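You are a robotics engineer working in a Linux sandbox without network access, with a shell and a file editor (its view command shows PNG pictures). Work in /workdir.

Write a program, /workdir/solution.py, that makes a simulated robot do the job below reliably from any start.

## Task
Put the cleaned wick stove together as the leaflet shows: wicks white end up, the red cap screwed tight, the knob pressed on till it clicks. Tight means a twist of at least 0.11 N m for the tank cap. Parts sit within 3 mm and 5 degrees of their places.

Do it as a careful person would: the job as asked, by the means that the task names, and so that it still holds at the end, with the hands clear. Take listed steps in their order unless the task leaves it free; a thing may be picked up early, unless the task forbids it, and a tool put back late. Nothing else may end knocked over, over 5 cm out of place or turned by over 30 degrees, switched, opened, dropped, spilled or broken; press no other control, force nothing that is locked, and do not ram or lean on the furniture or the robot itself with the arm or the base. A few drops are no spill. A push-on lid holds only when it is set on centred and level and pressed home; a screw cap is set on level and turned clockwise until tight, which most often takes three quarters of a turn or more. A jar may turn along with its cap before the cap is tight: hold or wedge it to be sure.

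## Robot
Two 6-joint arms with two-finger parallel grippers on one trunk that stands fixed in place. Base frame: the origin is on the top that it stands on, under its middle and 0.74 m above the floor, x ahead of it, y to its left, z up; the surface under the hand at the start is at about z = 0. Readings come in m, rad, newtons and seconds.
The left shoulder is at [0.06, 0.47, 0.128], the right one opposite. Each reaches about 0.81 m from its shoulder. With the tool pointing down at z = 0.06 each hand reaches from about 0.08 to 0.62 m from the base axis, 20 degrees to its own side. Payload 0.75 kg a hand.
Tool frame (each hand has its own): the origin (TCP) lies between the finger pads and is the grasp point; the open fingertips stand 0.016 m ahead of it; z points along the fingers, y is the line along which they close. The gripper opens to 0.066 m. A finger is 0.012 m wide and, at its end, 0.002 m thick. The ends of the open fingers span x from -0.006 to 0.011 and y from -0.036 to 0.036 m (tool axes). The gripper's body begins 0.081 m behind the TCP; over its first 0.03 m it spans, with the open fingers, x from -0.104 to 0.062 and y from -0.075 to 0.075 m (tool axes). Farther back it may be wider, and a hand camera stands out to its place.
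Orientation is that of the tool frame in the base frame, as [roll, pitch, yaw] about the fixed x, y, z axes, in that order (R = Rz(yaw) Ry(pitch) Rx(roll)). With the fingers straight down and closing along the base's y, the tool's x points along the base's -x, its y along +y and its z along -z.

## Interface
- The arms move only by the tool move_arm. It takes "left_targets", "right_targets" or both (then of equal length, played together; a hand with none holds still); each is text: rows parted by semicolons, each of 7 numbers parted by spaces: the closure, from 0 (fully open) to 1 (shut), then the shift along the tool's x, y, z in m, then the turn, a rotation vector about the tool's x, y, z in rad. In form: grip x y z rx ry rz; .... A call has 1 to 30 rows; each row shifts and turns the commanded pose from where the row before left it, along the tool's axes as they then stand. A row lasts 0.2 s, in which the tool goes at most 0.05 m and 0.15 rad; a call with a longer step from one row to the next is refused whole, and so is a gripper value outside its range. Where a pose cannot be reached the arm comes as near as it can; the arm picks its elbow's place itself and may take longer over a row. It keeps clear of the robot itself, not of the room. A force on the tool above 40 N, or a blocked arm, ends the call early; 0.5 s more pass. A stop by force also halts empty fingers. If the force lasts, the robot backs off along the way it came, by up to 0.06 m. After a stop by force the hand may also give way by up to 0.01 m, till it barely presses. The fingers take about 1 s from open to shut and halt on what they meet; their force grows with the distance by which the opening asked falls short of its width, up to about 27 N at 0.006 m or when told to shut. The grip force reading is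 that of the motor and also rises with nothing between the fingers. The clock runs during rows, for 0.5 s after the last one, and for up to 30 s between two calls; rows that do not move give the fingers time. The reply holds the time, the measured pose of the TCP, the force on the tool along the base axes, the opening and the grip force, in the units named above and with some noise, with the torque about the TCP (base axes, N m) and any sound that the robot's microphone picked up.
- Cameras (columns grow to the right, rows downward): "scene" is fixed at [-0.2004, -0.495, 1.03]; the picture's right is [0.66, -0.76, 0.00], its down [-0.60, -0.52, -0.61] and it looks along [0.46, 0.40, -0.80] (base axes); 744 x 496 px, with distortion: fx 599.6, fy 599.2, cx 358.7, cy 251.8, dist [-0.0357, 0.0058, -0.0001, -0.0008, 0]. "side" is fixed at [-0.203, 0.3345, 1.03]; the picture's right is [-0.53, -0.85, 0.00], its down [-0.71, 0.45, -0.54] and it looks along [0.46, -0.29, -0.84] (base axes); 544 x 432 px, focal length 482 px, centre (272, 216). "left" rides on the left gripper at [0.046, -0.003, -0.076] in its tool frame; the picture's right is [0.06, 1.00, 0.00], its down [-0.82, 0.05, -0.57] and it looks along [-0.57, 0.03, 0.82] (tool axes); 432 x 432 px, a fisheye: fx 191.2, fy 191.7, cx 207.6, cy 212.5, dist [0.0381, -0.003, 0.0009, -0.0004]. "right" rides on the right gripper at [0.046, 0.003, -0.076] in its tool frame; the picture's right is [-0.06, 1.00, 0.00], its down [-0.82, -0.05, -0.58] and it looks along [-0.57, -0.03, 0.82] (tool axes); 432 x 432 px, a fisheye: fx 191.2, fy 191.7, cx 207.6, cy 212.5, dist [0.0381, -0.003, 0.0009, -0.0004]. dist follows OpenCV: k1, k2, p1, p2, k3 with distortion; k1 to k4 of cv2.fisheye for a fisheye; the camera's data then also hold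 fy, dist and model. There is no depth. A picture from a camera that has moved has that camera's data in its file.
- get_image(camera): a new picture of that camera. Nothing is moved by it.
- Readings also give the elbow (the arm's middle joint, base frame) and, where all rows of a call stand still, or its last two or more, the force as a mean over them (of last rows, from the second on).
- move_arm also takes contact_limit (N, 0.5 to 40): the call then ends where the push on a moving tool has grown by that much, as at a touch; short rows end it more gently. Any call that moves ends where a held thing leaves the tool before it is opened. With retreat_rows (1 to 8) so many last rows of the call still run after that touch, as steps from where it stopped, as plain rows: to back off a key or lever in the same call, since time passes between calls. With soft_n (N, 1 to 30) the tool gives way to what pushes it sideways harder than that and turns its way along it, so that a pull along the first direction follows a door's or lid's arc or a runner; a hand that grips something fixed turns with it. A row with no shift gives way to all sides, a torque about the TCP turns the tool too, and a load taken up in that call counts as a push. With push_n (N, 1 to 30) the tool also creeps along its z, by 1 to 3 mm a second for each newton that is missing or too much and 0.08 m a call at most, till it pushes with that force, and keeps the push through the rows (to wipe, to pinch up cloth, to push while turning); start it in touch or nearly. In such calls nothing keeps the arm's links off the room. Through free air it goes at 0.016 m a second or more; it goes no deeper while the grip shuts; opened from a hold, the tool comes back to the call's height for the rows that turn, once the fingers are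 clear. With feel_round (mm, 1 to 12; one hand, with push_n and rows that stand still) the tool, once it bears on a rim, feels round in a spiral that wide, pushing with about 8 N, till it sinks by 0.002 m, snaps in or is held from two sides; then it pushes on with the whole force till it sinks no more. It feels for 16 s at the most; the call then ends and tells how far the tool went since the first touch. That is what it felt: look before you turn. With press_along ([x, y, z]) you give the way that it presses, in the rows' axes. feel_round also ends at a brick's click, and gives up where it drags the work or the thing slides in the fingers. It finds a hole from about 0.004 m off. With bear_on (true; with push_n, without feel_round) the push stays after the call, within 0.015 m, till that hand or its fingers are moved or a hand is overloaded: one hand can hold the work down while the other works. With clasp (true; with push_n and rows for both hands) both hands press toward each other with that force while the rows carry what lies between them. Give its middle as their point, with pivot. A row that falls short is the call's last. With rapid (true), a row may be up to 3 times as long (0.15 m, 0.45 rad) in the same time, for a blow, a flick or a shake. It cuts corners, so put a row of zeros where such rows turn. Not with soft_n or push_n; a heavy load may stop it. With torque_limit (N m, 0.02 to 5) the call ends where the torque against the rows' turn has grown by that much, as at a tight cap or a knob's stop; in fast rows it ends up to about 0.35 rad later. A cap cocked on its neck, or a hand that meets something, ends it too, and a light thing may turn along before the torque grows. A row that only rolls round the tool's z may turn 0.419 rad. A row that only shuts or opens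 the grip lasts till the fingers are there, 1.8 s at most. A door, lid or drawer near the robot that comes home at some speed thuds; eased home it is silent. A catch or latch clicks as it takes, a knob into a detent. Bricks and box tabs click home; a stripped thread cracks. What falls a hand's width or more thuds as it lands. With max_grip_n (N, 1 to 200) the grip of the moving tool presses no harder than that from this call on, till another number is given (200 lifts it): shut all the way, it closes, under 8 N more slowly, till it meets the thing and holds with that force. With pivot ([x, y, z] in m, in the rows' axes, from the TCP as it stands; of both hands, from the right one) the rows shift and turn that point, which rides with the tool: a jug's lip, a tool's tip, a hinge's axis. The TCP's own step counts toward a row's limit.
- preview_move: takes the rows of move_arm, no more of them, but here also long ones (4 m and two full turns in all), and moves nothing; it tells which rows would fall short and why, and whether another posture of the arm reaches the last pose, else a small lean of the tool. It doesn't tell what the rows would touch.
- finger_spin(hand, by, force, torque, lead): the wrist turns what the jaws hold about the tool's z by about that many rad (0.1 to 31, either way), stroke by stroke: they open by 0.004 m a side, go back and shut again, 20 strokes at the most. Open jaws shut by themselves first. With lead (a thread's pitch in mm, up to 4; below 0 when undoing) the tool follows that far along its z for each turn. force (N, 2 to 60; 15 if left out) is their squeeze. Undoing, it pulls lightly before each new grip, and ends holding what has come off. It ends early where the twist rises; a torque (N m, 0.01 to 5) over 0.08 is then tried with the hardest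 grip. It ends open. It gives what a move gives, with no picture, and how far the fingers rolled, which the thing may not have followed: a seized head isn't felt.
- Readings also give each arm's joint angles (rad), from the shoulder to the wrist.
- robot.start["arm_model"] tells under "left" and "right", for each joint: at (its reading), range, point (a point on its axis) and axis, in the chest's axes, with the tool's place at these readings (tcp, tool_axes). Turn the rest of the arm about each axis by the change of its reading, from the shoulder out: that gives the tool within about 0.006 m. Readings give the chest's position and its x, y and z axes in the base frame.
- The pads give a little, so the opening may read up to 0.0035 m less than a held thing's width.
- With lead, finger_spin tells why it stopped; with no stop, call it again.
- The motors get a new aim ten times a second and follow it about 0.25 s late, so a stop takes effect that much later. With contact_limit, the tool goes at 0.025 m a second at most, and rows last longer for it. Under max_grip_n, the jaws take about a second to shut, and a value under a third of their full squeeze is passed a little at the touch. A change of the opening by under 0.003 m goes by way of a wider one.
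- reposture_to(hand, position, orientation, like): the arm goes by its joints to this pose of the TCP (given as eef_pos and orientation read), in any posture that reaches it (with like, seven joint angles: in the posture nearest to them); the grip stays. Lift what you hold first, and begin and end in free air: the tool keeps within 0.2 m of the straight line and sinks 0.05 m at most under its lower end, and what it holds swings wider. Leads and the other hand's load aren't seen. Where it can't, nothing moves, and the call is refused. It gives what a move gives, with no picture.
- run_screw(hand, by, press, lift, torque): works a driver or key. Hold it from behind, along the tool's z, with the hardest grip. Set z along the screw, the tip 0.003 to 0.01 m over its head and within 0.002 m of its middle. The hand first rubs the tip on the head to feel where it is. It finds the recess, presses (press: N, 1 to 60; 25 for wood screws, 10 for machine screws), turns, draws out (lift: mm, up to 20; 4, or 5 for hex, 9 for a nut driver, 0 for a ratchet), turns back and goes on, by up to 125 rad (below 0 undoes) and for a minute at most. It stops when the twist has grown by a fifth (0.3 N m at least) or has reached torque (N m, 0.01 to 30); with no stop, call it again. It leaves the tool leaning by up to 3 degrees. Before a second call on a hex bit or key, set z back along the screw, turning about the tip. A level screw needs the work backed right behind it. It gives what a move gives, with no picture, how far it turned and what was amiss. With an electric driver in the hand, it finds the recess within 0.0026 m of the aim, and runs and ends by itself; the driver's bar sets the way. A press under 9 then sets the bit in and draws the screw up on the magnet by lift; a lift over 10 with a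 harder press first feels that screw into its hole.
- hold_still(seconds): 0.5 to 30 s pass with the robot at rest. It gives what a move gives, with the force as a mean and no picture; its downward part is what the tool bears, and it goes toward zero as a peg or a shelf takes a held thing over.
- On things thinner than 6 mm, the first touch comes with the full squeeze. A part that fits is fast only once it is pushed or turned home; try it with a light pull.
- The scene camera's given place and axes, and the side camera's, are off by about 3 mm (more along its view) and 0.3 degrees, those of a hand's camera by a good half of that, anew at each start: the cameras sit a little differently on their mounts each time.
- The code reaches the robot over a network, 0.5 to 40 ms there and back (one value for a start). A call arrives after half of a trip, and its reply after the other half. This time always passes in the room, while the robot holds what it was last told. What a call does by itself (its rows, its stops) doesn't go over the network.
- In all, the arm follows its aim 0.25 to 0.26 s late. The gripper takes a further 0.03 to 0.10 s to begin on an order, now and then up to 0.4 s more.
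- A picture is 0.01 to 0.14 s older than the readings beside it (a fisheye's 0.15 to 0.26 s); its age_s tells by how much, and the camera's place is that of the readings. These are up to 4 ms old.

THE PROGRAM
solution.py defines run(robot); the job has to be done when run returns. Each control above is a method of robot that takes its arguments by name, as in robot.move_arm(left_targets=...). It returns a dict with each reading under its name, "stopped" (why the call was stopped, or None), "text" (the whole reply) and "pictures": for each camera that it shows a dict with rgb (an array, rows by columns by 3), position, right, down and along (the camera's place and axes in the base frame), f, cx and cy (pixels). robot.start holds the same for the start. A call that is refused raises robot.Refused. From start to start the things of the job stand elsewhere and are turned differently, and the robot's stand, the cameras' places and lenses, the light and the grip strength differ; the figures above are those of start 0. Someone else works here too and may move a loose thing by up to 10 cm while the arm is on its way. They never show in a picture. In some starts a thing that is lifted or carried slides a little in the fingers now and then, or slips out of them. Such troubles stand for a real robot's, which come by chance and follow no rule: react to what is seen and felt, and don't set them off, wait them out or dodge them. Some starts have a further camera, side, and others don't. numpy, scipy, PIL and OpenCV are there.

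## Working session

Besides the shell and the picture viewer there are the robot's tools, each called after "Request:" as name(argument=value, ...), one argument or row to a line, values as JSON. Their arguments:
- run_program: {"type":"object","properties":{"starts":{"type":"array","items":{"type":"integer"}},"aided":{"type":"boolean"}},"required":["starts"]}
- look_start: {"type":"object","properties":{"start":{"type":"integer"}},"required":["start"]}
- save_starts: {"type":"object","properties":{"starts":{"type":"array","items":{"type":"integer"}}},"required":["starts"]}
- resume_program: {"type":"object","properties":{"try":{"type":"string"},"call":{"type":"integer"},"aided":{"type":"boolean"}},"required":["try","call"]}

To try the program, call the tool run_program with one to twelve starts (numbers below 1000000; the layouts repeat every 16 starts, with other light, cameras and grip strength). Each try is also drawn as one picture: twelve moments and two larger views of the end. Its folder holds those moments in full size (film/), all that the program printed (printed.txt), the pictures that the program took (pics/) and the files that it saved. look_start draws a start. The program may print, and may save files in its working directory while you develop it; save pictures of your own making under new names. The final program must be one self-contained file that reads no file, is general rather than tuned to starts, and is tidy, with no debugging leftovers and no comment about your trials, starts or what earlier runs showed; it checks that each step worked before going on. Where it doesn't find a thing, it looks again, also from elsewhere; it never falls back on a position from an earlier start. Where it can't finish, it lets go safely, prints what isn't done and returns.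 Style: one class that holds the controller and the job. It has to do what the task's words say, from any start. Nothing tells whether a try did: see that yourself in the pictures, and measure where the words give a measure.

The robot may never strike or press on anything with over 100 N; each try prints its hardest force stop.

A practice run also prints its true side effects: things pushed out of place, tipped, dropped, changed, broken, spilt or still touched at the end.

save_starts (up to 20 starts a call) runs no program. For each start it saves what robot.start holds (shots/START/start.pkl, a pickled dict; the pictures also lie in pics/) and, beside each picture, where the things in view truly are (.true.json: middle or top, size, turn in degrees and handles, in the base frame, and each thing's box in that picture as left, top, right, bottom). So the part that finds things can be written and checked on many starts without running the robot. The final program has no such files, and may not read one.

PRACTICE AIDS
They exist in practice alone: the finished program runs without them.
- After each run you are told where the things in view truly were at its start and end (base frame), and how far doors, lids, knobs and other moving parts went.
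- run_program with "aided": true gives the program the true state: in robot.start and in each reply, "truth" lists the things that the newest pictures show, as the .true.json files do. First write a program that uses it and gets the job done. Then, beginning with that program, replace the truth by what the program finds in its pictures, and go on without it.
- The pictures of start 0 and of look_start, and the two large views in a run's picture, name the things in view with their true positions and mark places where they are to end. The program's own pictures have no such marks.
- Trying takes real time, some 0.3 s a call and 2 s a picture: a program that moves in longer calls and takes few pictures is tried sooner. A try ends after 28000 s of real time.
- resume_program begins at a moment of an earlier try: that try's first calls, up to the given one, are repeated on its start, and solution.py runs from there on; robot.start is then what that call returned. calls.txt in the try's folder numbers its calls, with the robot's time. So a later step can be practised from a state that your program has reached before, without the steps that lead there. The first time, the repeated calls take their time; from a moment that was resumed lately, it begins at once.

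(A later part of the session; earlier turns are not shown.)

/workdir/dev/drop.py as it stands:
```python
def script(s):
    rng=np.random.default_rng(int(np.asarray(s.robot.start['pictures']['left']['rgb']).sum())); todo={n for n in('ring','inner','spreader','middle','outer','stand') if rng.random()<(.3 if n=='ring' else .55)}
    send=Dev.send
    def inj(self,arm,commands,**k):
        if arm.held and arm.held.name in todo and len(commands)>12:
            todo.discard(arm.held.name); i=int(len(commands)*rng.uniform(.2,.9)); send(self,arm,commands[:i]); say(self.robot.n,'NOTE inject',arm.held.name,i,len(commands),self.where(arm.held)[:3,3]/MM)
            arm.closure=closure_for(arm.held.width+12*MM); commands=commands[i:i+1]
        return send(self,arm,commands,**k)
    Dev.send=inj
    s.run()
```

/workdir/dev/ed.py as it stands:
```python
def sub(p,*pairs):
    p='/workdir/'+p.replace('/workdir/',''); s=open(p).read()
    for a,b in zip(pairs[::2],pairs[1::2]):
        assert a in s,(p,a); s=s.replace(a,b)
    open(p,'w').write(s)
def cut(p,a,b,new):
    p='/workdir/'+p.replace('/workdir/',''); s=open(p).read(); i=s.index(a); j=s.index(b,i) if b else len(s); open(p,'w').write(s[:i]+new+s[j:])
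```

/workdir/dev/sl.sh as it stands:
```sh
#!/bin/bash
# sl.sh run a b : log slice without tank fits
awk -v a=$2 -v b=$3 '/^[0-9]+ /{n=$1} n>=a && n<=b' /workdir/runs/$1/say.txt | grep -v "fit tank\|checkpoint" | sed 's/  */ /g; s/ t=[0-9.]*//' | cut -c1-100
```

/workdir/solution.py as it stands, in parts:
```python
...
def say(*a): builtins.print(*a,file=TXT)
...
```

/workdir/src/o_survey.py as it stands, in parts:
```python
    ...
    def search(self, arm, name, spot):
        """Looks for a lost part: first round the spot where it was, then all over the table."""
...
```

Request:
run_program(
  starts=[3008,3009,3010,3011,3012,3013,3014,3015,3016,3018,3021,3023],
  aided=true,
)

```text
start 3008: the program ran to its end; ended at 905 s after 723 calls; force stops 0; side effects: none; picture: runs/025_start3008/film.png
truly, at the start (base frame, m): fuel strainer middle [0.12, -0.015, 0.009], turned 96.0 degrees; burner ring middle [0.271, -0.459, 0.024], turned -90.0 degrees; stove wick middle [0.258, 0.378, 0.038], turned -94.0 degrees; stove wick middle [0.255, 0.344, 0.038], turned -94.0 degrees; stove wick middle [0.253, 0.309, 0.038], turned -94.0 degrees; stove wick middle [0.251, 0.274, 0.038], turned -94.0 degrees; stove wick middle [0.248, 0.239, 0.038], turned -94.0 degrees; stove wick middle [0.246, 0.204, 0.038], turned -94.0 degrees; stove wick middle [0.244, 0.169, 0.038], turned -94.0 degrees; stove wick middle [0.242, 0.134, 0.038], turned -94.0 degrees; inner sleeve middle [0.319, -0.295, 0.039], turned -90.0 degrees; middle sleeve middle [0.458, -0.481, 0.047], turned -90.0 degrees; outer sleeve middle [0.447, -0.325, 0.054], turned -90.0 degrees; flame spreader middle [0.083, -0.135, 0.014], turned -34.0 degrees; pot stand middle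 [0.399, 0.246, 0.02], turned -94.0 degrees; tank cap middle [0.197, 0.26, 0.013], turned -94.0 degrees
truly, at the end (base frame, m): fuel strainer middle [0.239, -0.114, 0.073], turned 32.0 degrees; burner ring middle [0.336, -0.075, 0.128], turned -44.0 degrees; stove wick middle [0.316, -0.032, 0.114], turned 175.0 degrees; stove wick middle [0.291, -0.058, 0.114], turned -100.0 degrees; stove wick middle [0.353, -0.032, 0.114], turned -136.0 degrees; stove wick middle [0.291, -0.095, 0.114], turned -76.0 degrees; stove wick middle [0.379, -0.057, 0.114], turned -78.0 degrees; stove wick middle [0.317, -0.12, 0.114], turned -77.0 degrees; stove wick middle [0.38, -0.094, 0.114], turned -65.0 degrees; stove wick middle [0.354, -0.12, 0.114], turned -65.0 degrees; inner sleeve middle [0.332, -0.34, 0.042], turned 17.0 degrees; middle sleeve middle [0.458, -0.481, 0.047], turned -90.0 degrees; outer sleeve middle [0.448, -0.326, 0.054], turned -90.0 degrees; flame spreader middle [0.083, -0.135, 0.014], turned -34.0 degrees; pot stand middle [0.397, 0.248, 0.02], turned -94.0 degrees; tank cap middle [0.238, -0.114, 0.08], turned -171.0 degrees
Trying again: the inner slipped out of the fingers.
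ount
    if self.fetch_and_fit(part, seat):
       ~~~~~~~~~~~~~~~~~~^^^^^^^^^^^^
  File "solution.py", line 1468, in fetch_and_fit
    self.search(arm, part.name, self.where(part)[:3, 3])
    ~~~~~~~~~~~^^^^^^^^^^^^^^^^^^^^^^^^^^^^^^^^^^^^^^^^^
  File "solution.py", line 1260, in search
    self.find_parts(views, name, may_lean=PARTS[name]["size"] > 0.05)
    ~~~~~~~~~~~~~~~^^^^^^^^^^^^^^^^^^^^^^^^^^^^^^^^^^^^^^^^^^^^^^^^^^
  File "solution.py", line 1653, in find_parts
    n=len(s.things); super().find_parts(views,name,may_lean)
                     ~~~~~~~~~~~~~~~~~~^^^^^^^^^^^^^^^^^^^^^
  File "solution.py", line 1225, in find_parts
    stances = [(FLOOR, level, 0)] + [(FLOOR + TRAY[2] / 2, level + LEANING, 0.07)] * may_lean
                                    ~~~~~~~~~~~~~~~~~~~~~~~~~~~~~~~~~~~~~~~~~~~~~~~^~~~~~~~~~
TypeError: can't multiply sequence by non-int of type 'numpy.bool'

start 3009: the program ran to its end; ended at 1088 s after 875 calls; force stops 0; side effects: none; picture: runs/025_start3009/film.png
truly, at the start (base frame, m): fuel strainer middle [0.222, 0.455, 0.009], turned 112.0 degrees; burner ring middle [0.236, -0.471, 0.024], turned -88.0 degrees; stove wick middle [0.263, 0.367, 0.038], turned -90.0 degrees; stove wick middle [0.263, 0.332, 0.038], turned -90.0 degrees; stove wick middle [0.263, 0.297, 0.038], turned -90.0 degrees; stove wick middle [0.263, 0.262, 0.038], turned -90.0 degrees; stove wick middle [0.263, 0.227, 0.038], turned -90.0 degrees; stove wick middle [0.263, 0.192, 0.038], turned -90.0 degrees; stove wick middle [0.263, 0.157, 0.038], turned -90.0 degrees; stove wick middle [0.263, 0.122, 0.038], turned -90.0 degrees; inner sleeve middle [0.134, -0.161, 0.035], turned 99.0 degrees; middle sleeve middle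 [0.424, -0.488, 0.047], turned -88.0 degrees; outer sleeve middle [0.408, -0.332, 0.054], turned -88.0 degrees; flame spreader middle [0.188, -0.308, 0.018], turned -88.0 degrees; pot stand middle [0.413, 0.245, 0.02], turned -90.0 degrees; tank cap middle [0.222, 0.247, 0.013], turned -18.0 degrees
truly, at the end (base frame, m): fuel strainer middle [0.238, -0.115, 0.073], turned -87.0 degrees; burner ring middle [0.335, -0.076, 0.128], turned -44.0 degrees; stove wick middle [0.316, -0.033, 0.114], turned -179.0 degrees; stove wick middle [0.29, -0.058, 0.114], turned -89.0 degrees; stove wick middle [0.352, -0.032, 0.114], turned -88.0 degrees; stove wick middle [0.291, -0.095, 0.114], turned -75.0 degrees; stove wick middle [0.379, -0.058, 0.114], turned -72.0 degrees; stove wick middle [0.317, -0.122, 0.114], turned -74.0 degrees; stove wick middle [0.379, -0.094, 0.114], turned -59.0 degrees; stove wick middle [0.354, -0.121, 0.114], turned -59.0 degrees; inner sleeve middle [0.335, -0.075, 0.147], turned 85.0 degrees; middle sleeve middle [0.336, -0.076, 0.155], turned -57.0 degrees; outer sleeve middle [0.425, -0.267, 0.088], turned 125.0 degrees; flame spreader middle [0.335, -0.076, 0.188], turned -72.0 degrees; pot stand middle [0.411, 0.247, 0.02], turned -90.0 degrees; tank cap middle [0.238, -0.115, 0.08], turned -78.0 degrees
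Trying again: the outer slipped out of the fingers.
ount
    if self.fetch_and_fit(part, seat):
       ~~~~~~~~~~~~~~~~~~^^^^^^^^^^^^
  File "solution.py", line 1468, in fetch_and_fit
    self.search(arm, part.name, self.where(part)[:3, 3])
    ~~~~~~~~~~~^^^^^^^^^^^^^^^^^^^^^^^^^^^^^^^^^^^^^^^^^
  File "solution.py", line 1260, in search
    self.find_parts(views, name, may_lean=PARTS[name]["size"] > 0.05)
    ~~~~~~~~~~~~~~~^^^^^^^^^^^^^^^^^^^^^^^^^^^^^^^^^^^^^^^^^^^^^^^^^^
  File "solution.py", line 1653, in find_parts
    n=len(s.things); super().find_parts(views,name,may_lean)
                     ~~~~~~~~~~~~~~~~~~^^^^^^^^^^^^^^^^^^^^^
  File "solution.py", line 1225, in find_parts
    stances = [(FLOOR, level, 0)] + [(FLOOR + TRAY[2] / 2, level + LEANING, 0.07)] * may_lean
                                    ~~~~~~~~~~~~~~~~~~~~~~~~~~~~~~~~~~~~~~~~~~~~~~~^~~~~~~~~~
TypeError: can't multiply sequence by non-int of type 'numpy.bool'

start 3010: the program ran to its end; ended at 948 s after 786 calls; force stops 0; side effects: none; picture: runs/025_start3010/film.png
truly, at the start (base frame, m): fuel strainer middle [0.226, 0.37, 0.013], turned -164.0 degrees; burner ring middle [0.239, -0.475, 0.024], turned -87.0 degrees; stove wick middle [0.263, 0.367, 0.038], turned -90.0 degrees; stove wick middle [0.263, 0.332, 0.038], turned -90.0 degrees; stove wick middle [0.263, 0.297, 0.038], turned -90.0 degrees; stove wick middle [0.263, 0.262, 0.038], turned -90.0 degrees; stove wick middle [0.263, 0.227, 0.038], turned -90.0 degrees; stove wick middle [0.263, 0.192, 0.038], turned -90.0 degrees; stove wick middle [0.263, 0.157, 0.038], turned -90.0 degrees; stove wick middle [0.263, 0.122, 0.038], turned -90.0 degrees; inner sleeve middle [0.278, -0.309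, 0.039], turned -87.0 degrees; middle sleeve middle [0.427, -0.487, 0.047], turned -87.0 degrees; outer sleeve middle [0.408, -0.332, 0.054], turned -87.0 degrees; flame spreader middle [0.12, -0.149, 0.014], turned 70.0 degrees; pot stand middle [0.413, 0.245, 0.02], turned -90.0 degrees; tank cap middle [0.21, 0.245, 0.013], turned -90.0 degrees
truly, at the end (base frame, m): fuel strainer middle [0.238, -0.116, 0.073], turned 76.0 degrees; burner ring middle [0.336, -0.076, 0.128], turned -44.0 degrees; stove wick middle [0.315, -0.033, 0.114], turned -180.0 degrees; stove wick middle [0.29, -0.059, 0.114], turned -89.0 degrees; stove wick middle [0.352, -0.032, 0.114], turned -90.0 degrees; stove wick middle [0.291, -0.096, 0.114], turned -74.0 degrees; stove wick middle [0.317, -0.121, 0.114], turned -59.0 degrees; stove wick middle [0.379, -0.094, 0.114], turned -59.0 degrees; stove wick middle [0.353, -0.121, 0.114], turned -59.0 degrees; inner sleeve middle [0.336, -0.075, 0.147], turned -55.0 degrees; middle sleeve middle [0.427, -0.487, 0.047], turned -87.0 degrees; outer sleeve middle [0.408, -0.332, 0.054], turned -87.0 degrees; flame spreader middle [0.418, -0.199, 0.028], turned -47.0 degrees; pot stand middle [0.409, 0.247, 0.02], turned -90.0 degrees; tank cap middle [0.238, -0.116, 0.08], turned -164.0 degrees; wick knob middle [0.237, -0.042, 0.091], turned -179.0 degrees
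Trying again: the spreader slipped out of the fingers.
ount
    if self.fetch_and_fit(part, seat):
       ~~~~~~~~~~~~~~~~~~^^^^^^^^^^^^
  File "solution.py", line 1468, in fetch_and_fit
    self.search(arm, part.name, self.where(part)[:3, 3])
    ~~~~~~~~~~~^^^^^^^^^^^^^^^^^^^^^^^^^^^^^^^^^^^^^^^^^
  File "solution.py", line 1260, in search
    self.find_parts(views, name, may_lean=PARTS[name]["size"] > 0.05)
    ~~~~~~~~~~~~~~~^^^^^^^^^^^^^^^^^^^^^^^^^^^^^^^^^^^^^^^^^^^^^^^^^^
  File "solution.py", line 1653, in find_parts
    n=len(s.things); super().find_parts(views,name,may_lean)
                     ~~~~~~~~~~~~~~~~~~^^^^^^^^^^^^^^^^^^^^^
  File "solution.py", line 1225, in find_parts
    stances = [(FLOOR, level, 0)] + [(FLOOR + TRAY[2] / 2, level + LEANING, 0.07)] * may_lean
                                    ~~~~~~~~~~~~~~~~~~~~~~~~~~~~~~~~~~~~~~~~~~~~~~~^~~~~~~~~~
TypeError: can't multiply sequence by non-int of type 'numpy.bool'

start 3011: the program ran to its end; ended at 958 s after 813 calls; force stops 0; side effects: none; picture: runs/025_start3011/film.png
truly, at the start (base frame, m): fuel strainer middle [0.135, 0.236, 0.009], turned -169.0 degrees; burner ring middle [0.246, -0.493, 0.024], turned -94.0 degrees; stove wick middle [0.263, 0.368, 0.038], turned -90.0 degrees; stove wick middle [0.263, 0.333, 0.038], turned -90.0 degrees; stove wick middle [0.263, 0.298, 0.038], turned -90.0 degrees; stove wick middle [0.263, 0.263, 0.038], turned -90.0 degrees; stove wick middle [0.263, 0.228, 0.038], turned -90.0 degrees; stove wick middle [0.263, 0.193, 0.038], turned -90.0 degrees; stove wick middle [0.263, 0.158, 0.038], turned -90.0 degrees; stove wick middle [0.263, 0.123, 0.038], turned -90.0 degrees; inner sleeve middle [0.306,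 -0.333, 0.039], turned -94.0 degrees; middle sleeve middle [0.431, -0.528, 0.047], turned -94.0 degrees; outer sleeve middle [0.431, -0.372, 0.054], turned -94.0 degrees; flame spreader middle [0.137, -0.161, 0.014], turned -46.0 degrees; pot stand middle [0.413, 0.245, 0.02], turned -90.0 degrees; tank cap middle [0.21, 0.245, 0.013], turned -90.0 degrees
truly, at the end (base frame, m): fuel strainer middle [0.237, -0.114, 0.073], turned 177.0 degrees; burner ring middle [0.335, -0.075, 0.128], turned -44.0 degrees; stove wick middle [0.316, -0.032, 0.114], turned 180.0 degrees; stove wick middle [0.29, -0.058, 0.114], turned -90.0 degrees; stove wick middle [0.352, -0.032, 0.114], turned -91.0 degrees; stove wick middle [0.29, -0.095, 0.114], turned -75.0 degrees; stove wick middle [0.379, -0.057, 0.114], turned -75.0 degrees; stove wick middle [0.317, -0.121, 0.114], turned -73.0 degrees; stove wick middle [0.38, -0.094, 0.114], turned -74.0 degrees; stove wick middle [0.354, -0.121, 0.114], turned -59.0 degrees; inner sleeve middle [0.335, -0.075, 0.147], turned -63.0 degrees; middle sleeve middle [0.431, -0.528, 0.047], turned -94.0 degrees; outer sleeve middle [0.431, -0.372, 0.054], turned -94.0 degrees; flame spreader middle [0.31, -0.076, 0.196], turned -60.0 degrees; pot stand middle [0.408, 0.249, 0.02], turned -91.0 degrees; tank cap middle [0.238, -0.114, 0.08], turned -164.0 degrees
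Trying again: the spreader slipped out of the fingers.
ount
    if self.fetch_and_fit(part, seat):
       ~~~~~~~~~~~~~~~~~~^^^^^^^^^^^^
  File "solution.py", line 1468, in fetch_and_fit
    self.search(arm, part.name, self.where(part)[:3, 3])
    ~~~~~~~~~~~^^^^^^^^^^^^^^^^^^^^^^^^^^^^^^^^^^^^^^^^^
  File "solution.py", line 1260, in search
    self.find_parts(views, name, may_lean=PARTS[name]["size"] > 0.05)
    ~~~~~~~~~~~~~~~^^^^^^^^^^^^^^^^^^^^^^^^^^^^^^^^^^^^^^^^^^^^^^^^^^
  File "solution.py", line 1653, in find_parts
    n=len(s.things); super().find_parts(views,name,may_lean)
                     ~~~~~~~~~~~~~~~~~~^^^^^^^^^^^^^^^^^^^^^
  File "solution.py", line 1225, in find_parts
    stances = [(FLOOR, level, 0)] + [(FLOOR + TRAY[2] / 2, level + LEANING, 0.07)] * may_lean
                                    ~~~~~~~~~~~~~~~~~~~~~~~~~~~~~~~~~~~~~~~~~~~~~~~^~~~~~~~~~
TypeError: can't multiply sequence by non-int of type 'numpy.bool'

start 3012: the program ran to its end; ended at 899 s after 734 calls; force stops 0; side effects: none; picture: runs/025_start3012/film.png
truly, at the start (base frame, m): fuel strainer middle [0.305, 0.418, 0.009], turned -130.0 degrees; burner ring middle [0.251, -0.485, 0.024], turned -94.0 degrees; stove wick middle [0.263, 0.367, 0.038], turned -90.0 degrees; stove wick middle [0.263, 0.332, 0.038], turned -90.0 degrees; stove wick middle [0.263, 0.297, 0.038], turned -90.0 degrees; stove wick middle [0.263, 0.262, 0.038], turned -90.0 degrees; stove wick middle [0.263, 0.227, 0.038], turned -90.0 degrees; stove wick middle [0.263, 0.192, 0.038], turned -90.0 degrees; stove wick middle [0.263, 0.157, 0.038], turned -90.0 degrees; stove wick middle [0.263, 0.122, 0.038], turned -90.0 degrees; inner sleeve middle [0.122,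 -0.088, 0.035], turned -165.0 degrees; middle sleeve middle [0.436, -0.521, 0.047], turned -94.0 degrees; outer sleeve middle [0.436, -0.364, 0.054], turned -94.0 degrees; flame spreader middle [0.219, -0.319, 0.018], turned -94.0 degrees; pot stand middle [0.413, 0.245, 0.02], turned -90.0 degrees; tank cap middle [0.21, 0.245, 0.013], turned -90.0 degrees
truly, at the end (base frame, m): fuel strainer middle [0.239, -0.115, 0.073], turned -131.0 degrees; burner ring middle [0.336, -0.075, 0.128], turned -44.0 degrees; stove wick middle [0.316, -0.032, 0.114], turned 179.0 degrees; stove wick middle [0.29, -0.058, 0.114], turned -90.0 degrees; stove wick middle [0.352, -0.031, 0.114], turned -90.0 degrees; stove wick middle [0.29, -0.095, 0.114], turned -74.0 degrees; stove wick middle [0.379, -0.057, 0.114], turned -75.0 degrees; stove wick middle [0.317, -0.121, 0.114], turned -59.0 degrees; stove wick middle [0.379, -0.094, 0.114], turned -59.0 degrees; stove wick middle [0.353, -0.12, 0.114], turned -89.0 degrees; inner sleeve middle [0.139, -0.11, 0.035], turned -91.0 degrees; middle sleeve middle [0.436, -0.521, 0.047], turned -94.0 degrees; outer sleeve middle [0.436, -0.364, 0.054], turned -94.0 degrees; flame spreader middle [0.219, -0.319, 0.018], turned -94.0 degrees; pot stand middle [0.41, 0.247, 0.02], turned -90.0 degrees; tank cap middle [0.238, -0.115, 0.08], turned -150.0 degrees
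Trying again: the inner slipped out of the fingers.
ount
    if self.fetch_and_fit(part, seat):
       ~~~~~~~~~~~~~~~~~~^^^^^^^^^^^^
  File "solution.py", line 1468, in fetch_and_fit
    self.search(arm, part.name, self.where(part)[:3, 3])
    ~~~~~~~~~~~^^^^^^^^^^^^^^^^^^^^^^^^^^^^^^^^^^^^^^^^^
  File "solution.py", line 1260, in search
    self.find_parts(views, name, may_lean=PARTS[name]["size"] > 0.05)
    ~~~~~~~~~~~~~~~^^^^^^^^^^^^^^^^^^^^^^^^^^^^^^^^^^^^^^^^^^^^^^^^^^
  File "solution.py", line 1653, in find_parts
    n=len(s.things); super().find_parts(views,name,may_lean)
                     ~~~~~~~~~~~~~~~~~~^^^^^^^^^^^^^^^^^^^^^
  File "solution.py", line 1225, in find_parts
    stances = [(FLOOR, level, 0)] + [(FLOOR + TRAY[2] / 2, level + LEANING, 0.07)] * may_lean
                                    ~~~~~~~~~~~~~~~~~~~~~~~~~~~~~~~~~~~~~~~~~~~~~~~^~~~~~~~~~
TypeError: can't multiply sequence by non-int of type 'numpy.bool'

start 3013: the program ran to its end; ended at 910 s after 751 calls; force stops 0; side effects: none; picture: runs/025_start3013/film.png
truly, at the start (base frame, m): fuel strainer middle [0.31, 0.454, 0.009], turned -127.0 degrees; burner ring middle [0.271, -0.459, 0.024], turned -90.0 degrees; stove wick middle [0.263, 0.367, 0.038], turned -90.0 degrees; stove wick middle [0.263, 0.332, 0.038], turned -90.0 degrees; stove wick middle [0.263, 0.297, 0.038], turned -90.0 degrees; stove wick middle [0.263, 0.262, 0.038], turned -90.0 degrees; stove wick middle [0.263, 0.227, 0.038], turned -90.0 degrees; stove wick middle [0.263, 0.192, 0.038], turned -90.0 degrees; stove wick middle [0.263, 0.157, 0.038], turned -90.0 degrees; stove wick middle [0.263, 0.122, 0.038], turned -90.0 degrees; inner sleeve middle [0.135, -0.03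, 0.035], turned 135.0 degrees; middle sleeve middle [0.458, -0.481, 0.047], turned -90.0 degrees; outer sleeve middle [0.447, -0.325, 0.054], turned -90.0 degrees; flame spreader middle [0.128, -0.208, 0.014], turned 163.0 degrees; pot stand middle [0.413, 0.245, 0.02], turned -90.0 degrees; tank cap middle [0.21, 0.245, 0.013], turned -90.0 degrees
truly, at the end (base frame, m): fuel strainer middle [0.238, -0.114, 0.073], turned 140.0 degrees; burner ring middle [0.336, -0.075, 0.128], turned -45.0 degrees; stove wick middle [0.316, -0.032, 0.114], turned 180.0 degrees; stove wick middle [0.291, -0.058, 0.114], turned -100.0 degrees; stove wick middle [0.352, -0.031, 0.114], turned -90.0 degrees; stove wick middle [0.29, -0.095, 0.114], turned -75.0 degrees; stove wick middle [0.379, -0.057, 0.114], turned -75.0 degrees; stove wick middle [0.316, -0.12, 0.114], turned -59.0 degrees; stove wick middle [0.379, -0.093, 0.114], turned -80.0 degrees; stove wick middle [0.354, -0.121, 0.114], turned -59.0 degrees; inner sleeve middle [0.166, -0.006, 0.035], turned -4.0 degrees; middle sleeve middle [0.458, -0.481, 0.047], turned -90.0 degrees; outer sleeve middle [0.447, -0.325, 0.054], turned -90.0 degrees; flame spreader middle [0.128, -0.208, 0.014], turned 163.0 degrees; pot stand middle [0.411, 0.246, 0.02], turned -90.0 degrees; tank cap middle [0.238, -0.114, 0.08], turned -150.0 degrees
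Trying again: the inner slipped out of the fingers.
ount
    if self.fetch_and_fit(part, seat):
       ~~~~~~~~~~~~~~~~~~^^^^^^^^^^^^
  File "solution.py", line 1468, in fetch_and_fit
    self.search(arm, part.name, self.where(part)[:3, 3])
    ~~~~~~~~~~~^^^^^^^^^^^^^^^^^^^^^^^^^^^^^^^^^^^^^^^^^
  File "solution.py", line 1260, in search
    self.find_parts(views, name, may_lean=PARTS[name]["size"] > 0.05)
    ~~~~~~~~~~~~~~~^^^^^^^^^^^^^^^^^^^^^^^^^^^^^^^^^^^^^^^^^^^^^^^^^^
  File "solution.py", line 1653, in find_parts
    n=len(s.things); super().find_parts(views,name,may_lean)
                     ~~~~~~~~~~~~~~~~~~^^^^^^^^^^^^^^^^^^^^^
  File "solution.py", line 1225, in find_parts
    stances = [(FLOOR, level, 0)] + [(FLOOR + TRAY[2] / 2, level + LEANING, 0.07)] * may_lean
                                    ~~~~~~~~~~~~~~~~~~~~~~~~~~~~~~~~~~~~~~~~~~~~~~~^~~~~~~~~~
TypeError: can't multiply sequence by non-int of type 'numpy.bool'

start 3014: the program ran to its end; ended at 1002 s after 850 calls; force stops 0; side effects: none; picture: runs/025_start3014/film.png
truly, at the start (base frame, m): fuel strainer middle [0.304, 0.458, 0.009], turned -61.0 degrees; burner ring middle [0.223, -0.452, 0.024], turned -95.0 degrees; stove wick middle [0.233, 0.355, 0.038], turned -84.0 degrees; stove wick middle [0.236, 0.321, 0.038], turned -84.0 degrees; stove wick middle [0.239, 0.286, 0.038], turned -84.0 degrees; stove wick middle [0.243, 0.251, 0.038], turned -84.0 degrees; stove wick middle [0.246, 0.216, 0.038], turned -84.0 degrees; stove wick middle [0.25, 0.181, 0.038], turned -84.0 degrees; stove wick middle [0.253, 0.146, 0.038], turned -84.0 degrees; stove wick middle [0.256, 0.112, 0.038], turned -84.0 degrees; inner sleeve middle [0.12, -0.081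, 0.035], turned 119.0 degrees; middle sleeve middle [0.408, -0.49, 0.047], turned -95.0 degrees; outer sleeve middle [0.409, -0.333, 0.054], turned -95.0 degrees; flame spreader middle [0.192, -0.285, 0.018], turned -95.0 degrees; pot stand middle [0.394, 0.248, 0.02], turned -84.0 degrees; tank cap middle [0.192, 0.228, 0.013], turned -84.0 degrees
truly, at the end (base frame, m): fuel strainer middle [0.238, -0.116, 0.073], turned -150.0 degrees; burner ring middle [0.335, -0.076, 0.128], turned -44.0 degrees; stove wick middle [0.316, -0.033, 0.114], turned -169.0 degrees; stove wick middle [0.29, -0.059, 0.114], turned -82.0 degrees; stove wick middle [0.353, -0.032, 0.114], turned -82.0 degrees; stove wick middle [0.291, -0.095, 0.114], turned -81.0 degrees; stove wick middle [0.378, -0.057, 0.114], turned -81.0 degrees; stove wick middle [0.317, -0.121, 0.114], turned -86.0 degrees; stove wick middle [0.379, -0.095, 0.114], turned -69.0 degrees; stove wick middle [0.354, -0.12, 0.114], turned -47.0 degrees; inner sleeve middle [0.335, -0.076, 0.147], turned 106.0 degrees; middle sleeve middle [0.409, -0.333, 0.078], turned -72.0 degrees; outer sleeve middle [0.409, -0.333, 0.054], turned -95.0 degrees; flame spreader middle [0.336, -0.075, 0.188], turned -93.0 degrees; pot stand middle [0.392, 0.249, 0.02], turned -85.0 degrees; tank cap middle [0.238, -0.116, 0.08], turned -157.0 degrees
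Trying again: the middle slipped out of the fingers.
ount
    if self.fetch_and_fit(part, seat):
       ~~~~~~~~~~~~~~~~~~^^^^^^^^^^^^
  File "solution.py", line 1468, in fetch_and_fit
    self.search(arm, part.name, self.where(part)[:3, 3])
    ~~~~~~~~~~~^^^^^^^^^^^^^^^^^^^^^^^^^^^^^^^^^^^^^^^^^
  File "solution.py", line 1260, in search
    self.find_parts(views, name, may_lean=PARTS[name]["size"] > 0.05)
    ~~~~~~~~~~~~~~~^^^^^^^^^^^^^^^^^^^^^^^^^^^^^^^^^^^^^^^^^^^^^^^^^^
  File "solution.py", line 1653, in find_parts
    n=len(s.things); super().find_parts(views,name,may_lean)
                     ~~~~~~~~~~~~~~~~~~^^^^^^^^^^^^^^^^^^^^^
  File "solution.py", line 1225, in find_parts
    stances = [(FLOOR, level, 0)] + [(FLOOR + TRAY[2] / 2, level + LEANING, 0.07)] * may_lean
                                    ~~~~~~~~~~~~~~~~~~~~~~~~~~~~~~~~~~~~~~~~~~~~~~~^~~~~~~~~~
TypeError: can't multiply sequence by non-int of type 'numpy.bool'

start 3015: the program ran to its end; ended at 898 s after 726 calls; force stops 0; side effects: none; picture: runs/025_start3015/film.png
truly, at the start (base frame, m): fuel strainer middle [0.36, 0.111, 0.013], turned 178.0 degrees; burner ring middle [0.247, -0.466, 0.024], turned 7.0 degrees; stove wick middle [0.244, 0.364, 0.038], turned -87.0 degrees; stove wick middle [0.246, 0.329, 0.038], turned -87.0 degrees; stove wick middle [0.248, 0.294, 0.038], turned -87.0 degrees; stove wick middle [0.25, 0.259, 0.038], turned -87.0 degrees; stove wick middle [0.252, 0.224, 0.038], turned -87.0 degrees; stove wick middle [0.253, 0.189, 0.038], turned -87.0 degrees; stove wick middle [0.255, 0.154, 0.038], turned -87.0 degrees; stove wick middle [0.257, 0.12, 0.038], turned -87.0 degrees; inner sleeve middle [0.106, -0.196,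 0.035], turned 86.0 degrees; middle sleeve middle [0.439, -0.502, 0.047], turned -89.0 degrees; outer sleeve middle [0.426, -0.346, 0.054], turned -89.0 degrees; flame spreader middle [0.11, -0.085, 0.014], turned 7.0 degrees; pot stand middle [0.4, 0.25, 0.02], turned -87.0 degrees; tank cap middle [0.198, 0.239, 0.013], turned -87.0 degrees
truly, at the end (base frame, m): fuel strainer middle [0.239, -0.116, 0.073], turned -178.0 degrees; burner ring middle [0.336, -0.076, 0.128], turned 46.0 degrees; stove wick middle [0.315, -0.033, 0.114], turned -176.0 degrees; stove wick middle [0.29, -0.06, 0.114], turned -86.0 degrees; stove wick middle [0.352, -0.032, 0.114], turned -84.0 degrees; stove wick middle [0.29, -0.096, 0.114], turned -74.0 degrees; stove wick middle [0.378, -0.058, 0.114], turned -73.0 degrees; stove wick middle [0.317, -0.122, 0.114], turned -72.0 degrees; stove wick middle [0.38, -0.095, 0.114], turned -73.0 degrees; stove wick middle [0.354, -0.12, 0.114], turned -56.0 degrees; inner sleeve middle [0.226, -0.22, 0.035], turned 83.0 degrees; middle sleeve middle [0.439, -0.502, 0.047], turned -89.0 degrees; outer sleeve middle [0.426, -0.346, 0.054], turned -89.0 degrees; flame spreader middle [0.11, -0.085, 0.014], turned 7.0 degrees; pot stand middle [0.398, 0.251, 0.02], turned -87.0 degrees; tank cap middle [0.239, -0.116, 0.08], turned -162.0 degrees
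Trying again: the inner slipped out of the fingers.
ount
    if self.fetch_and_fit(part, seat):
       ~~~~~~~~~~~~~~~~~~^^^^^^^^^^^^
  File "solution.py", line 1468, in fetch_and_fit
    self.search(arm, part.name, self.where(part)[:3, 3])
    ~~~~~~~~~~~^^^^^^^^^^^^^^^^^^^^^^^^^^^^^^^^^^^^^^^^^
  File "solution.py", line 1260, in search
    self.find_parts(views, name, may_lean=PARTS[name]["size"] > 0.05)
    ~~~~~~~~~~~~~~~^^^^^^^^^^^^^^^^^^^^^^^^^^^^^^^^^^^^^^^^^^^^^^^^^^
  File "solution.py", line 1653, in find_parts
    n=len(s.things); super().find_parts(views,name,may_lean)
                     ~~~~~~~~~~~~~~~~~~^^^^^^^^^^^^^^^^^^^^^
  File "solution.py", line 1225, in find_parts
    stances = [(FLOOR, level, 0)] + [(FLOOR + TRAY[2] / 2, level + LEANING, 0.07)] * may_lean
                                    ~~~~~~~~~~~~~~~~~~~~~~~~~~~~~~~~~~~~~~~~~~~~~~~^~~~~~~~~~
TypeError: can't multiply sequence by non-int of type 'numpy.bool'

start 3016: the program ran to its end; ended at 492 s after 317 calls; force stops 0; side effects: none; picture: runs/025_start3016/film.png
truly, at the start (base frame, m): fuel strainer middle [0.28, 0.467, 0.009], turned -74.0 degrees; burner ring middle [0.229, -0.433, 0.024], turned 84.0 degrees; stove wick middle [0.263, 0.367, 0.038], turned -90.0 degrees; stove wick middle [0.263, 0.332, 0.038], turned -90.0 degrees; stove wick middle [0.263, 0.297, 0.038], turned -90.0 degrees; stove wick middle [0.263, 0.262, 0.038], turned -90.0 degrees; stove wick middle [0.263, 0.227, 0.038], turned -90.0 degrees; stove wick middle [0.263, 0.192, 0.038], turned -90.0 degrees; stove wick middle [0.263, 0.157, 0.038], turned -90.0 degrees; stove wick middle [0.263, 0.122, 0.038], turned -90.0 degrees; inner sleeve middle [0.291, -0.296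, 0.039], turned -95.0 degrees; middle sleeve middle [0.414, -0.493, 0.047], turned -95.0 degrees; outer sleeve middle [0.417, -0.337, 0.054], turned -95.0 degrees; flame spreader middle [0.2, -0.289, 0.018], turned -95.0 degrees; pot stand middle [0.413, 0.245, 0.02], turned -90.0 degrees; tank cap middle [0.21, 0.245, 0.013], turned -90.0 degrees
truly, at the end (base frame, m): fuel strainer middle [0.238, -0.114, 0.073], turned -164.0 degrees; burner ring middle [0.309, -0.253, 0.104], turned 107.0 degrees; stove wick middle [0.263, 0.367, 0.038], turned -90.0 degrees; stove wick middle [0.263, 0.332, 0.038], turned -90.0 degrees; stove wick middle [0.263, 0.297, 0.038], turned -90.0 degrees; stove wick middle [0.263, 0.262, 0.038], turned -90.0 degrees; stove wick middle [0.263, 0.227, 0.038], turned -90.0 degrees; stove wick middle [0.263, 0.192, 0.038], turned -90.0 degrees; stove wick middle [0.263, 0.157, 0.038], turned -90.0 degrees; stove wick middle [0.263, 0.122, 0.038], turned -90.0 degrees; inner sleeve middle [0.291, -0.296, 0.039], turned -95.0 degrees; middle sleeve middle [0.414, -0.493, 0.047], turned -95.0 degrees; outer sleeve middle [0.417, -0.337, 0.054], turned -95.0 degrees; flame spreader middle [0.2, -0.289, 0.018], turned -95.0 degrees; pot stand middle [0.413, 0.245, 0.02], turned -90.0 degrees; tank cap middle [0.238, -0.115, 0.08], turned -180.0 degrees
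Trying again: the ring slipped out of the fingers.
ount
    if self.fetch_and_fit(part, seat):
       ~~~~~~~~~~~~~~~~~~^^^^^^^^^^^^
  File "solution.py", line 1468, in fetch_and_fit
    self.search(arm, part.name, self.where(part)[:3, 3])
    ~~~~~~~~~~~^^^^^^^^^^^^^^^^^^^^^^^^^^^^^^^^^^^^^^^^^
  File "solution.py", line 1260, in search
    self.find_parts(views, name, may_lean=PARTS[name]["size"] > 0.05)
    ~~~~~~~~~~~~~~~^^^^^^^^^^^^^^^^^^^^^^^^^^^^^^^^^^^^^^^^^^^^^^^^^^
  File "solution.py", line 1653, in find_parts
    n=len(s.things); super().find_parts(views,name,may_lean)
                     ~~~~~~~~~~~~~~~~~~^^^^^^^^^^^^^^^^^^^^^
  File "solution.py", line 1225, in find_parts
    stances = [(FLOOR, level, 0)] + [(FLOOR + TRAY[2] / 2, level + LEANING, 0.07)] * may_lean
                                    ~~~~~~~~~~~~~~~~~~~~~~~~~~~~~~~~~~~~~~~~~~~~~~~^~~~~~~~~~
TypeError: can't multiply sequence by non-int of type 'numpy.bool'

start 3018: the program ran to its end; ended at 157 s after 84 calls; force stops 0; side effects: none; picture: runs/025_start3018/film.png
truly, at the start (base frame, m): fuel strainer middle [0.065, 0.259, 0.009], turned 109.0 degrees; burner ring middle [0.236, -0.465, 0.024], turned -97.0 degrees; stove wick middle [0.263, 0.368, 0.038], turned -90.0 degrees; stove wick middle [0.263, 0.333, 0.038], turned -90.0 degrees; stove wick middle [0.263, 0.298, 0.038], turned -90.0 degrees; stove wick middle [0.263, 0.263, 0.038], turned -90.0 degrees; stove wick middle [0.263, 0.228, 0.038], turned -90.0 degrees; stove wick middle [0.263, 0.193, 0.038], turned -90.0 degrees; stove wick middle [0.263, 0.158, 0.038], turned -90.0 degrees; stove wick middle [0.263, 0.123, 0.038], turned -90.0 degrees; inner sleeve middle [0.258, -0.293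, 0.039], turned -78.0 degrees; middle sleeve middle [0.419, -0.51, 0.047], turned -97.0 degrees; outer sleeve middle [0.427, -0.354, 0.054], turned -97.0 degrees; flame spreader middle [0.109, -0.166, 0.014], turned -24.0 degrees; pot stand middle [0.413, 0.245, 0.02], turned -90.0 degrees; tank cap middle [0.225, 0.243, 0.013], turned -84.0 degrees
truly, at the end (base frame, m): fuel strainer middle [0.154, 0.268, 0.011], turned 122.0 degrees; burner ring middle [0.236, -0.465, 0.024], turned -97.0 degrees; stove wick middle [0.263, 0.368, 0.038], turned -90.0 degrees; stove wick middle [0.263, 0.333, 0.038], turned -90.0 degrees; stove wick middle [0.263, 0.298, 0.038], turned -90.0 degrees; stove wick middle [0.263, 0.263, 0.038], turned -90.0 degrees; stove wick middle [0.263, 0.228, 0.038], turned -90.0 degrees; stove wick middle [0.263, 0.193, 0.038], turned -90.0 degrees; stove wick middle [0.263, 0.158, 0.038], turned -90.0 degrees; stove wick middle [0.263, 0.123, 0.038], turned -90.0 degrees; inner sleeve middle [0.258, -0.293, 0.039], turned -78.0 degrees; middle sleeve middle [0.419, -0.51, 0.047], turned -97.0 degrees; outer sleeve middle [0.427, -0.354, 0.054], turned -97.0 degrees; flame spreader middle [0.109, -0.166, 0.014], turned -24.0 degrees; pot stand middle [0.413, 0.245, 0.02], turned -90.0 degrees; tank cap middle [0.225, 0.243, 0.013], turned -84.0 degrees
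Trying again: the strainer slipped out of the fingers.
ount
    if self.fetch_and_fit(part, seat):
       ~~~~~~~~~~~~~~~~~~^^^^^^^^^^^^
  File "solution.py", line 1468, in fetch_and_fit
    self.search(arm, part.name, self.where(part)[:3, 3])
    ~~~~~~~~~~~^^^^^^^^^^^^^^^^^^^^^^^^^^^^^^^^^^^^^^^^^
  File "solution.py", line 1260, in search
    self.find_parts(views, name, may_lean=PARTS[name]["size"] > 0.05)
    ~~~~~~~~~~~~~~~^^^^^^^^^^^^^^^^^^^^^^^^^^^^^^^^^^^^^^^^^^^^^^^^^^
  File "solution.py", line 1653, in find_parts
    n=len(s.things); super().find_parts(views,name,may_lean)
                     ~~~~~~~~~~~~~~~~~~^^^^^^^^^^^^^^^^^^^^^
  File "solution.py", line 1225, in find_parts
    stances = [(FLOOR, level, 0)] + [(FLOOR + TRAY[2] / 2, level + LEANING, 0.07)] * may_lean
                                    ~~~~~~~~~~~~~~~~~~~~~~~~~~~~~~~~~~~~~~~~~~~~~~~^~~~~~~~~~
TypeError: can't multiply sequence by non-int of type 'numpy.bool'

start 3021: the program ran to its end; ended at 931 s after 770 calls; force stops 0; side effects: inner sleeve on the floor; picture: runs/025_start3021/film.png
truly, at the start (base frame, m): fuel strainer middle [0.133, 0.321, 0.009], turned -49.0 degrees; burner ring middle [0.24, -0.48, 0.024], turned -85.0 degrees; stove wick middle [0.263, 0.367, 0.038], turned -90.0 degrees; stove wick middle [0.263, 0.332, 0.038], turned -90.0 degrees; stove wick middle [0.263, 0.297, 0.038], turned -90.0 degrees; stove wick middle [0.263, 0.262, 0.038], turned -90.0 degrees; stove wick middle [0.263, 0.227, 0.038], turned -90.0 degrees; stove wick middle [0.263, 0.192, 0.038], turned -90.0 degrees; stove wick middle [0.263, 0.157, 0.038], turned -90.0 degrees; stove wick middle [0.263, 0.122, 0.038], turned -90.0 degrees; inner sleeve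 middle [0.124, -0.118, 0.035], turned 86.0 degrees; middle sleeve middle [0.429, -0.487, 0.047], turned -85.0 degrees; outer sleeve middle [0.405, -0.332, 0.054], turned -85.0 degrees; flame spreader middle [0.25, -0.326, 0.018], turned 143.0 degrees; pot stand middle [0.413, 0.245, 0.02], turned -90.0 degrees; tank cap middle [0.21, 0.245, 0.013], turned -90.0 degrees
truly, at the end (base frame, m): fuel strainer middle [0.238, -0.114, 0.073], turned -179.0 degrees; burner ring middle [0.335, -0.075, 0.128], turned -44.0 degrees; stove wick middle [0.316, -0.032, 0.114], turned -180.0 degrees; stove wick middle [0.29, -0.059, 0.114], turned -89.0 degrees; stove wick middle [0.353, -0.032, 0.114], turned -90.0 degrees; stove wick middle [0.29, -0.095, 0.114], turned -89.0 degrees; stove wick middle [0.379, -0.058, 0.114], turned -74.0 degrees; stove wick middle [0.317, -0.121, 0.114], turned -59.0 degrees; stove wick middle [0.379, -0.094, 0.114], turned -59.0 degrees; stove wick middle [0.353, -0.12, 0.114], turned -59.0 degrees; inner sleeve middle [-1.167, 0.419, -0.705], turned -169.0 degrees; middle sleeve middle [0.429, -0.487, 0.047], turned -85.0 degrees; outer sleeve middle [0.405, -0.332, 0.054], turned -85.0 degrees; flame spreader middle [0.25, -0.326, 0.018], turned 143.0 degrees; pot stand middle [0.41, 0.247, 0.02], turned -90.0 degrees; tank cap middle [0.238, -0.114, 0.08], turned -178.0 degrees
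Trying again: the inner slipped out of the fingers.
ount
    if self.fetch_and_fit(part, seat):
       ~~~~~~~~~~~~~~~~~~^^^^^^^^^^^^
  File "solution.py", line 1468, in fetch_and_fit
    self.search(arm, part.name, self.where(part)[:3, 3])
    ~~~~~~~~~~~^^^^^^^^^^^^^^^^^^^^^^^^^^^^^^^^^^^^^^^^^
  File "solution.py", line 1260, in search
    self.find_parts(views, name, may_lean=PARTS[name]["size"] > 0.05)
    ~~~~~~~~~~~~~~~^^^^^^^^^^^^^^^^^^^^^^^^^^^^^^^^^^^^^^^^^^^^^^^^^^
  File "solution.py", line 1653, in find_parts
    n=len(s.things); super().find_parts(views,name,may_lean)
                     ~~~~~~~~~~~~~~~~~~^^^^^^^^^^^^^^^^^^^^^
  File "solution.py", line 1225, in find_parts
    stances = [(FLOOR, level, 0)] + [(FLOOR + TRAY[2] / 2, level + LEANING, 0.07)] * may_lean
                                    ~~~~~~~~~~~~~~~~~~~~~~~~~~~~~~~~~~~~~~~~~~~~~~~^~~~~~~~~~
TypeError: can't multiply sequence by non-int of type 'numpy.bool'

start 3023: the program ran to its end; ended at 496 s after 319 calls; force stops 0; side effects: none; picture: runs/025_start3023/film.png
truly, at the start (base frame, m): fuel strainer middle [0.081, 0.117, 0.009], turned 179.0 degrees; burner ring middle [0.271, -0.459, 0.024], turned -90.0 degrees; stove wick middle [0.263, 0.367, 0.038], turned -90.0 degrees; stove wick middle [0.263, 0.332, 0.038], turned -90.0 degrees; stove wick middle [0.263, 0.297, 0.038], turned -90.0 degrees; stove wick middle [0.263, 0.262, 0.038], turned -90.0 degrees; stove wick middle [0.263, 0.227, 0.038], turned -90.0 degrees; stove wick middle [0.263, 0.192, 0.038], turned -90.0 degrees; stove wick middle [0.263, 0.157, 0.038], turned -90.0 degrees; stove wick middle [0.263, 0.122, 0.038], turned -90.0 degrees; inner sleeve middle [0.319, -0.295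, 0.039], turned -90.0 degrees; middle sleeve middle [0.458, -0.481, 0.047], turned -90.0 degrees; outer sleeve middle [0.447, -0.325, 0.054], turned -90.0 degrees; flame spreader middle [0.078, -0.243, 0.014], turned -156.0 degrees; pot stand middle [0.413, 0.245, 0.02], turned -90.0 degrees; tank cap middle [0.21, 0.245, 0.013], turned -90.0 degrees
truly, at the end (base frame, m): fuel strainer middle [0.238, -0.115, 0.073], turned 180.0 degrees; burner ring middle [0.29, -0.444, 0.024], turned -87.0 degrees; stove wick middle [0.263, 0.367, 0.038], turned -90.0 degrees; stove wick middle [0.263, 0.332, 0.038], turned -90.0 degrees; stove wick middle [0.263, 0.297, 0.038], turned -90.0 degrees; stove wick middle [0.263, 0.262, 0.038], turned -90.0 degrees; stove wick middle [0.263, 0.227, 0.038], turned -90.0 degrees; stove wick middle [0.263, 0.192, 0.038], turned -90.0 degrees; stove wick middle [0.263, 0.157, 0.038], turned -90.0 degrees; stove wick middle [0.263, 0.122, 0.038], turned -90.0 degrees; inner sleeve middle [0.319, -0.295, 0.039], turned -90.0 degrees; middle sleeve middle [0.458, -0.481, 0.047], turned -90.0 degrees; outer sleeve middle [0.447, -0.325, 0.054], turned -90.0 degrees; flame spreader middle [0.078, -0.243, 0.014], turned -156.0 degrees; pot stand middle [0.413, 0.245, 0.02], turned -90.0 degrees; tank cap middle [0.238, -0.115, 0.08], turned -178.0 degrees
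Trying again: the ring slipped out of the fingers.
ount
    if self.fetch_and_fit(part, seat):
       ~~~~~~~~~~~~~~~~~~^^^^^^^^^^^^
  File "solution.py", line 1468, in fetch_and_fit
    self.search(arm, part.name, self.where(part)[:3, 3])
    ~~~~~~~~~~~^^^^^^^^^^^^^^^^^^^^^^^^^^^^^^^^^^^^^^^^^
  File "solution.py", line 1260, in search
    self.find_parts(views, name, may_lean=PARTS[name]["size"] > 0.05)
    ~~~~~~~~~~~~~~~^^^^^^^^^^^^^^^^^^^^^^^^^^^^^^^^^^^^^^^^^^^^^^^^^^
  File "solution.py", line 1653, in find_parts
    n=len(s.things); super().find_parts(views,name,may_lean)
                     ~~~~~~~~~~~~~~~~~~^^^^^^^^^^^^^^^^^^^^^
  File "solution.py", line 1225, in find_parts
    stances = [(FLOOR, level, 0)] + [(FLOOR + TRAY[2] / 2, level + LEANING, 0.07)] * may_lean
                                    ~~~~~~~~~~~~~~~~~~~~~~~~~~~~~~~~~~~~~~~~~~~~~~~^~~~~~~~~~
TypeError: can't multiply sequence by non-int of type 'numpy.bool'
```

```bash
cd /workdir && cp keep/final_023.py solution.py; cd dev; python3 -c "
from ed import *
sub('src/o_survey.py','0.07)] * may_lean','0.07)] * int(may_lean)')"
cat > land.py <<'E'
from vz import *
import re
for d in sorted(glob.glob(f'/workdir/runs/{sys.argv[1]}_*')):
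    L=pickle.load(open(d+'/log.pkl','rb')); v=L[-1]; T=v['truth']; T=T['things'] if isinstance(T,dict) else T
    inj=[l.strip() for l in open(d+'/say.txt') if 'inject' in l]
    print(d[-4:],inj[-1:],[(t['centre'],t.get('tilt')) for t in T if v['tag'] in t['name']])
E
python3 land.py 025; ./sl.sh 025_start3018 52 75 | grep -v look; ./sl.sh 016_start17 50 70 | grep -v look | tail -12
```

```text
3008 ['710 NOTE inject inner 11 16 [347.8 -187.1 187.3]'] [([0.332, -0.34, 0.042], 90)]
3009 ['862 NOTE inject outer 38 57 [369.9 -185.8 228.4]'] [([0.425, -0.267, 0.088], 99)]
3010 ['773 NOTE inject spreader 20 35 [403.9 -220.6 252.3]'] [([0.418, -0.199, 0.028], 131)]
3011 ['773 NOTE inject spreader 18 21 [313.5 -77.1 250.1]'] [([0.31, -0.076, 0.196], 0)]
3012 ['721 NOTE inject inner 8 15 [169.5 -78.1 177.7]'] [([0.139, -0.11, 0.035], 0)]
3013 ['710 NOTE inject inner 12 15 [267.7 -52.5 174.0]'] [([0.166, -0.006, 0.035], 180)]
3014 ['837 NOTE inject middle 15 26 [443.7 -331.0 240.8]'] [([0.409, -0.333, 0.078], 51)]
3015 ['713 NOTE inject inner 8 17 [141.5 -168.0 184.3]'] [([0.226, -0.22, 0.035], 0)]
3016 ['304 NOTE inject ring 16 29 [348.9 -286.5 268.4]'] [([0.309, -0.253, 0.104], 19)]
3018 [] [([0.154, 0.268, 0.011], 78)]
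3021 ['730 NOTE inject inner 13 15 [283.0 -76.3 178.9]'] [([-1.167, 0.419, -0.705], 180)]
3023 ['306 NOTE inject ring 9 30 [284.9 -445.6 232.7]'] [([0.29, -0.444, 0.024], 0)]
52 travel left [61.9 260.6 60.2] 16 poses 0.0s worst 0.00
 fit strainer s=0.82 n=102 sh=1 chi=3 [0.7 -0.3 -3.1] [0.1 -0.0 -0.0]
 fit strainer s=0.82 n=102 sh=1 chi=3 [0.8 -0.3 -3.1] [0.1 -0.0 -0.0]
57 settle 1 . [-3.9 0.5 -1.9] [-1.2 0.3 0.1]
 fit strainer s=0.74 n=133 sh=1 chi=1 [0.5 -0.7 -0.7] [0.1 0.1 0.0]
 fit strainer s=0.74 n=133 sh=1 chi=1 [0.6 -0.8 -0.9] [0.1 0.0 -0.0]
64 settle 4 . [0.8 -1.7 0.1] [0.4 0.4 -0.2]
 fit strainer s=0.78 n=107 sh=1 chi=1 [0.4 -0.1 -0.8] [-0.0 0.3 0.0]
 fit strainer s=0.78 n=107 sh=1 chi=0 [0.6 -0.3 -0.9] [-0.1 0.3 0.0]
68 inhand strainer w=24.1 s=0.78 [-0.2 -0.1 0.5] [0.1 0.3 -0.6]
70 travel left [238.0 -109.7 135.0] 22 poses 0.1s worst 0.05
71 >> move_arm stopped in row 11 (left hand): the held thing left the tool; the commanded pose is no
72 MISHAP the strainer slipped out of the fingers
73 travel right [311.0 -370.4 270.0] 29 poses 0.2s worst 0.05
74 travel left [97.3 93.4 247.1] 5 poses 0.0s worst 0.00
54 travel right [78.1 -208.7 181.3] 23 poses 0.5s worst 0.08
55 travel left [231.3 456.0 57.2] 11 poses 0.1s worst 0.00
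 fit strainer s=0.81 n=106 sh=0.68 chi=3 [-0.3 1.6 -3.5] [-0.0 0.1 0.0]
 fit strainer s=0.81 n=106 sh=0.68 chi=3 [-0.3 1.6 -3.5] [-0.0 0.1 0.0]
60 settle 1 . [-3.8 1.1 -2.5] [1.4 -0.1 0.1]
 fit strainer s=0.78 n=134 sh=0.64 chi=1 [0.5 -0.1 -1.0] [0.0 0.0 0.0]
 fit strainer s=0.78 n=134 sh=0.64 chi=1 [0.5 -0.1 -1.0] [-0.0 0.0 -0.0]
64 settle 1 . [0.4 -0.9 0.3] [-0.7 0.0 -0.2]
 fit strainer s=0.86 n=105 sh=0.50 chi=0 [-0.1 -0.1 -0.6] [0.1 0.4 0.0]
 fit strainer s=0.86 n=107 sh=0.51 chi=0 [-0.3 0.0 -0.7] [0.5 1.1 0.0]
68 inhand strainer w=24.3 s=0.86 [0.8 0.0 1.3] [-0.0 0.5 -0.4]
68 travel left [233.8 -106.5 132.5] 44 poses 0.9s worst 0.20
```

```bash
cd /workdir/dev && cat > slides.py <<'E'
import glob,re,collections,numpy as np
O=collections.defaultdict(list); S=collections.defaultdict(list)
for f in sorted(glob.glob('/workdir/runs/0*/say.txt')):
    r=f.split('/')[3]
    if int(r[:3])<16: continue
    for l in open(f):
        if '=====' in l: cur=l.split()[2]; last=0; k=0; inj=False
        inj=inj or 'inject' in l if '=====' not in l and 'cur' in dir() else False
        m=re.search(r'inhand \w+ w=\S+ s=(\S+) \[(.*?)\]',l)
        if m and float(m.group(1))>.45:
            z=float(m.group(2).split()[2])
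            if z-last>2.6 and k<3: O[cur].append(round(z-last)); S[r].append(cur[:3]+str(round(z-last)))
            last=z; k+=1
        if 'slipped out' in l and not inj: O[cur].append(99); S[r].append(cur[:3]+'X')
for k,v in O.items(): print(k,sorted(v))
print('; '.join(k[9:]+' '+' '.join(v) for k,v in S.items()))
E
python3 slides.py
```

```text
outer [9, 99]
strainer [4, 99, 99]
knob [3, 3]
spreader [3, 6, 18, 99, 99, 99, 99]
stand [4, 4, 4, 5, 99, 99, 99, 99, 99, 99]
wick [4]
cap [3, 4]
ring [3, 6, 99, 99]
inner [10]
middle [4, 99, 99, 99]
11 outX; 12 str4 kno3 spr6; 15 sprX staX; 17 strX; 19 wic4; 20 cap4; 24 rinX inn10; 34 staX; 37 staX sta4; 38 spr3; 41 sta4; 48 kno3; 52 midX; 53 midX; 65 sta4; 70 sprX sta5; 74 mid4 out9; 76 sprX; 79 staX; 81 staX; 2016 midX staX; 2017 rin3; 2018 rin6; 2019 rinX spr18 sprX; 3013 cap3; 3018 strX
```

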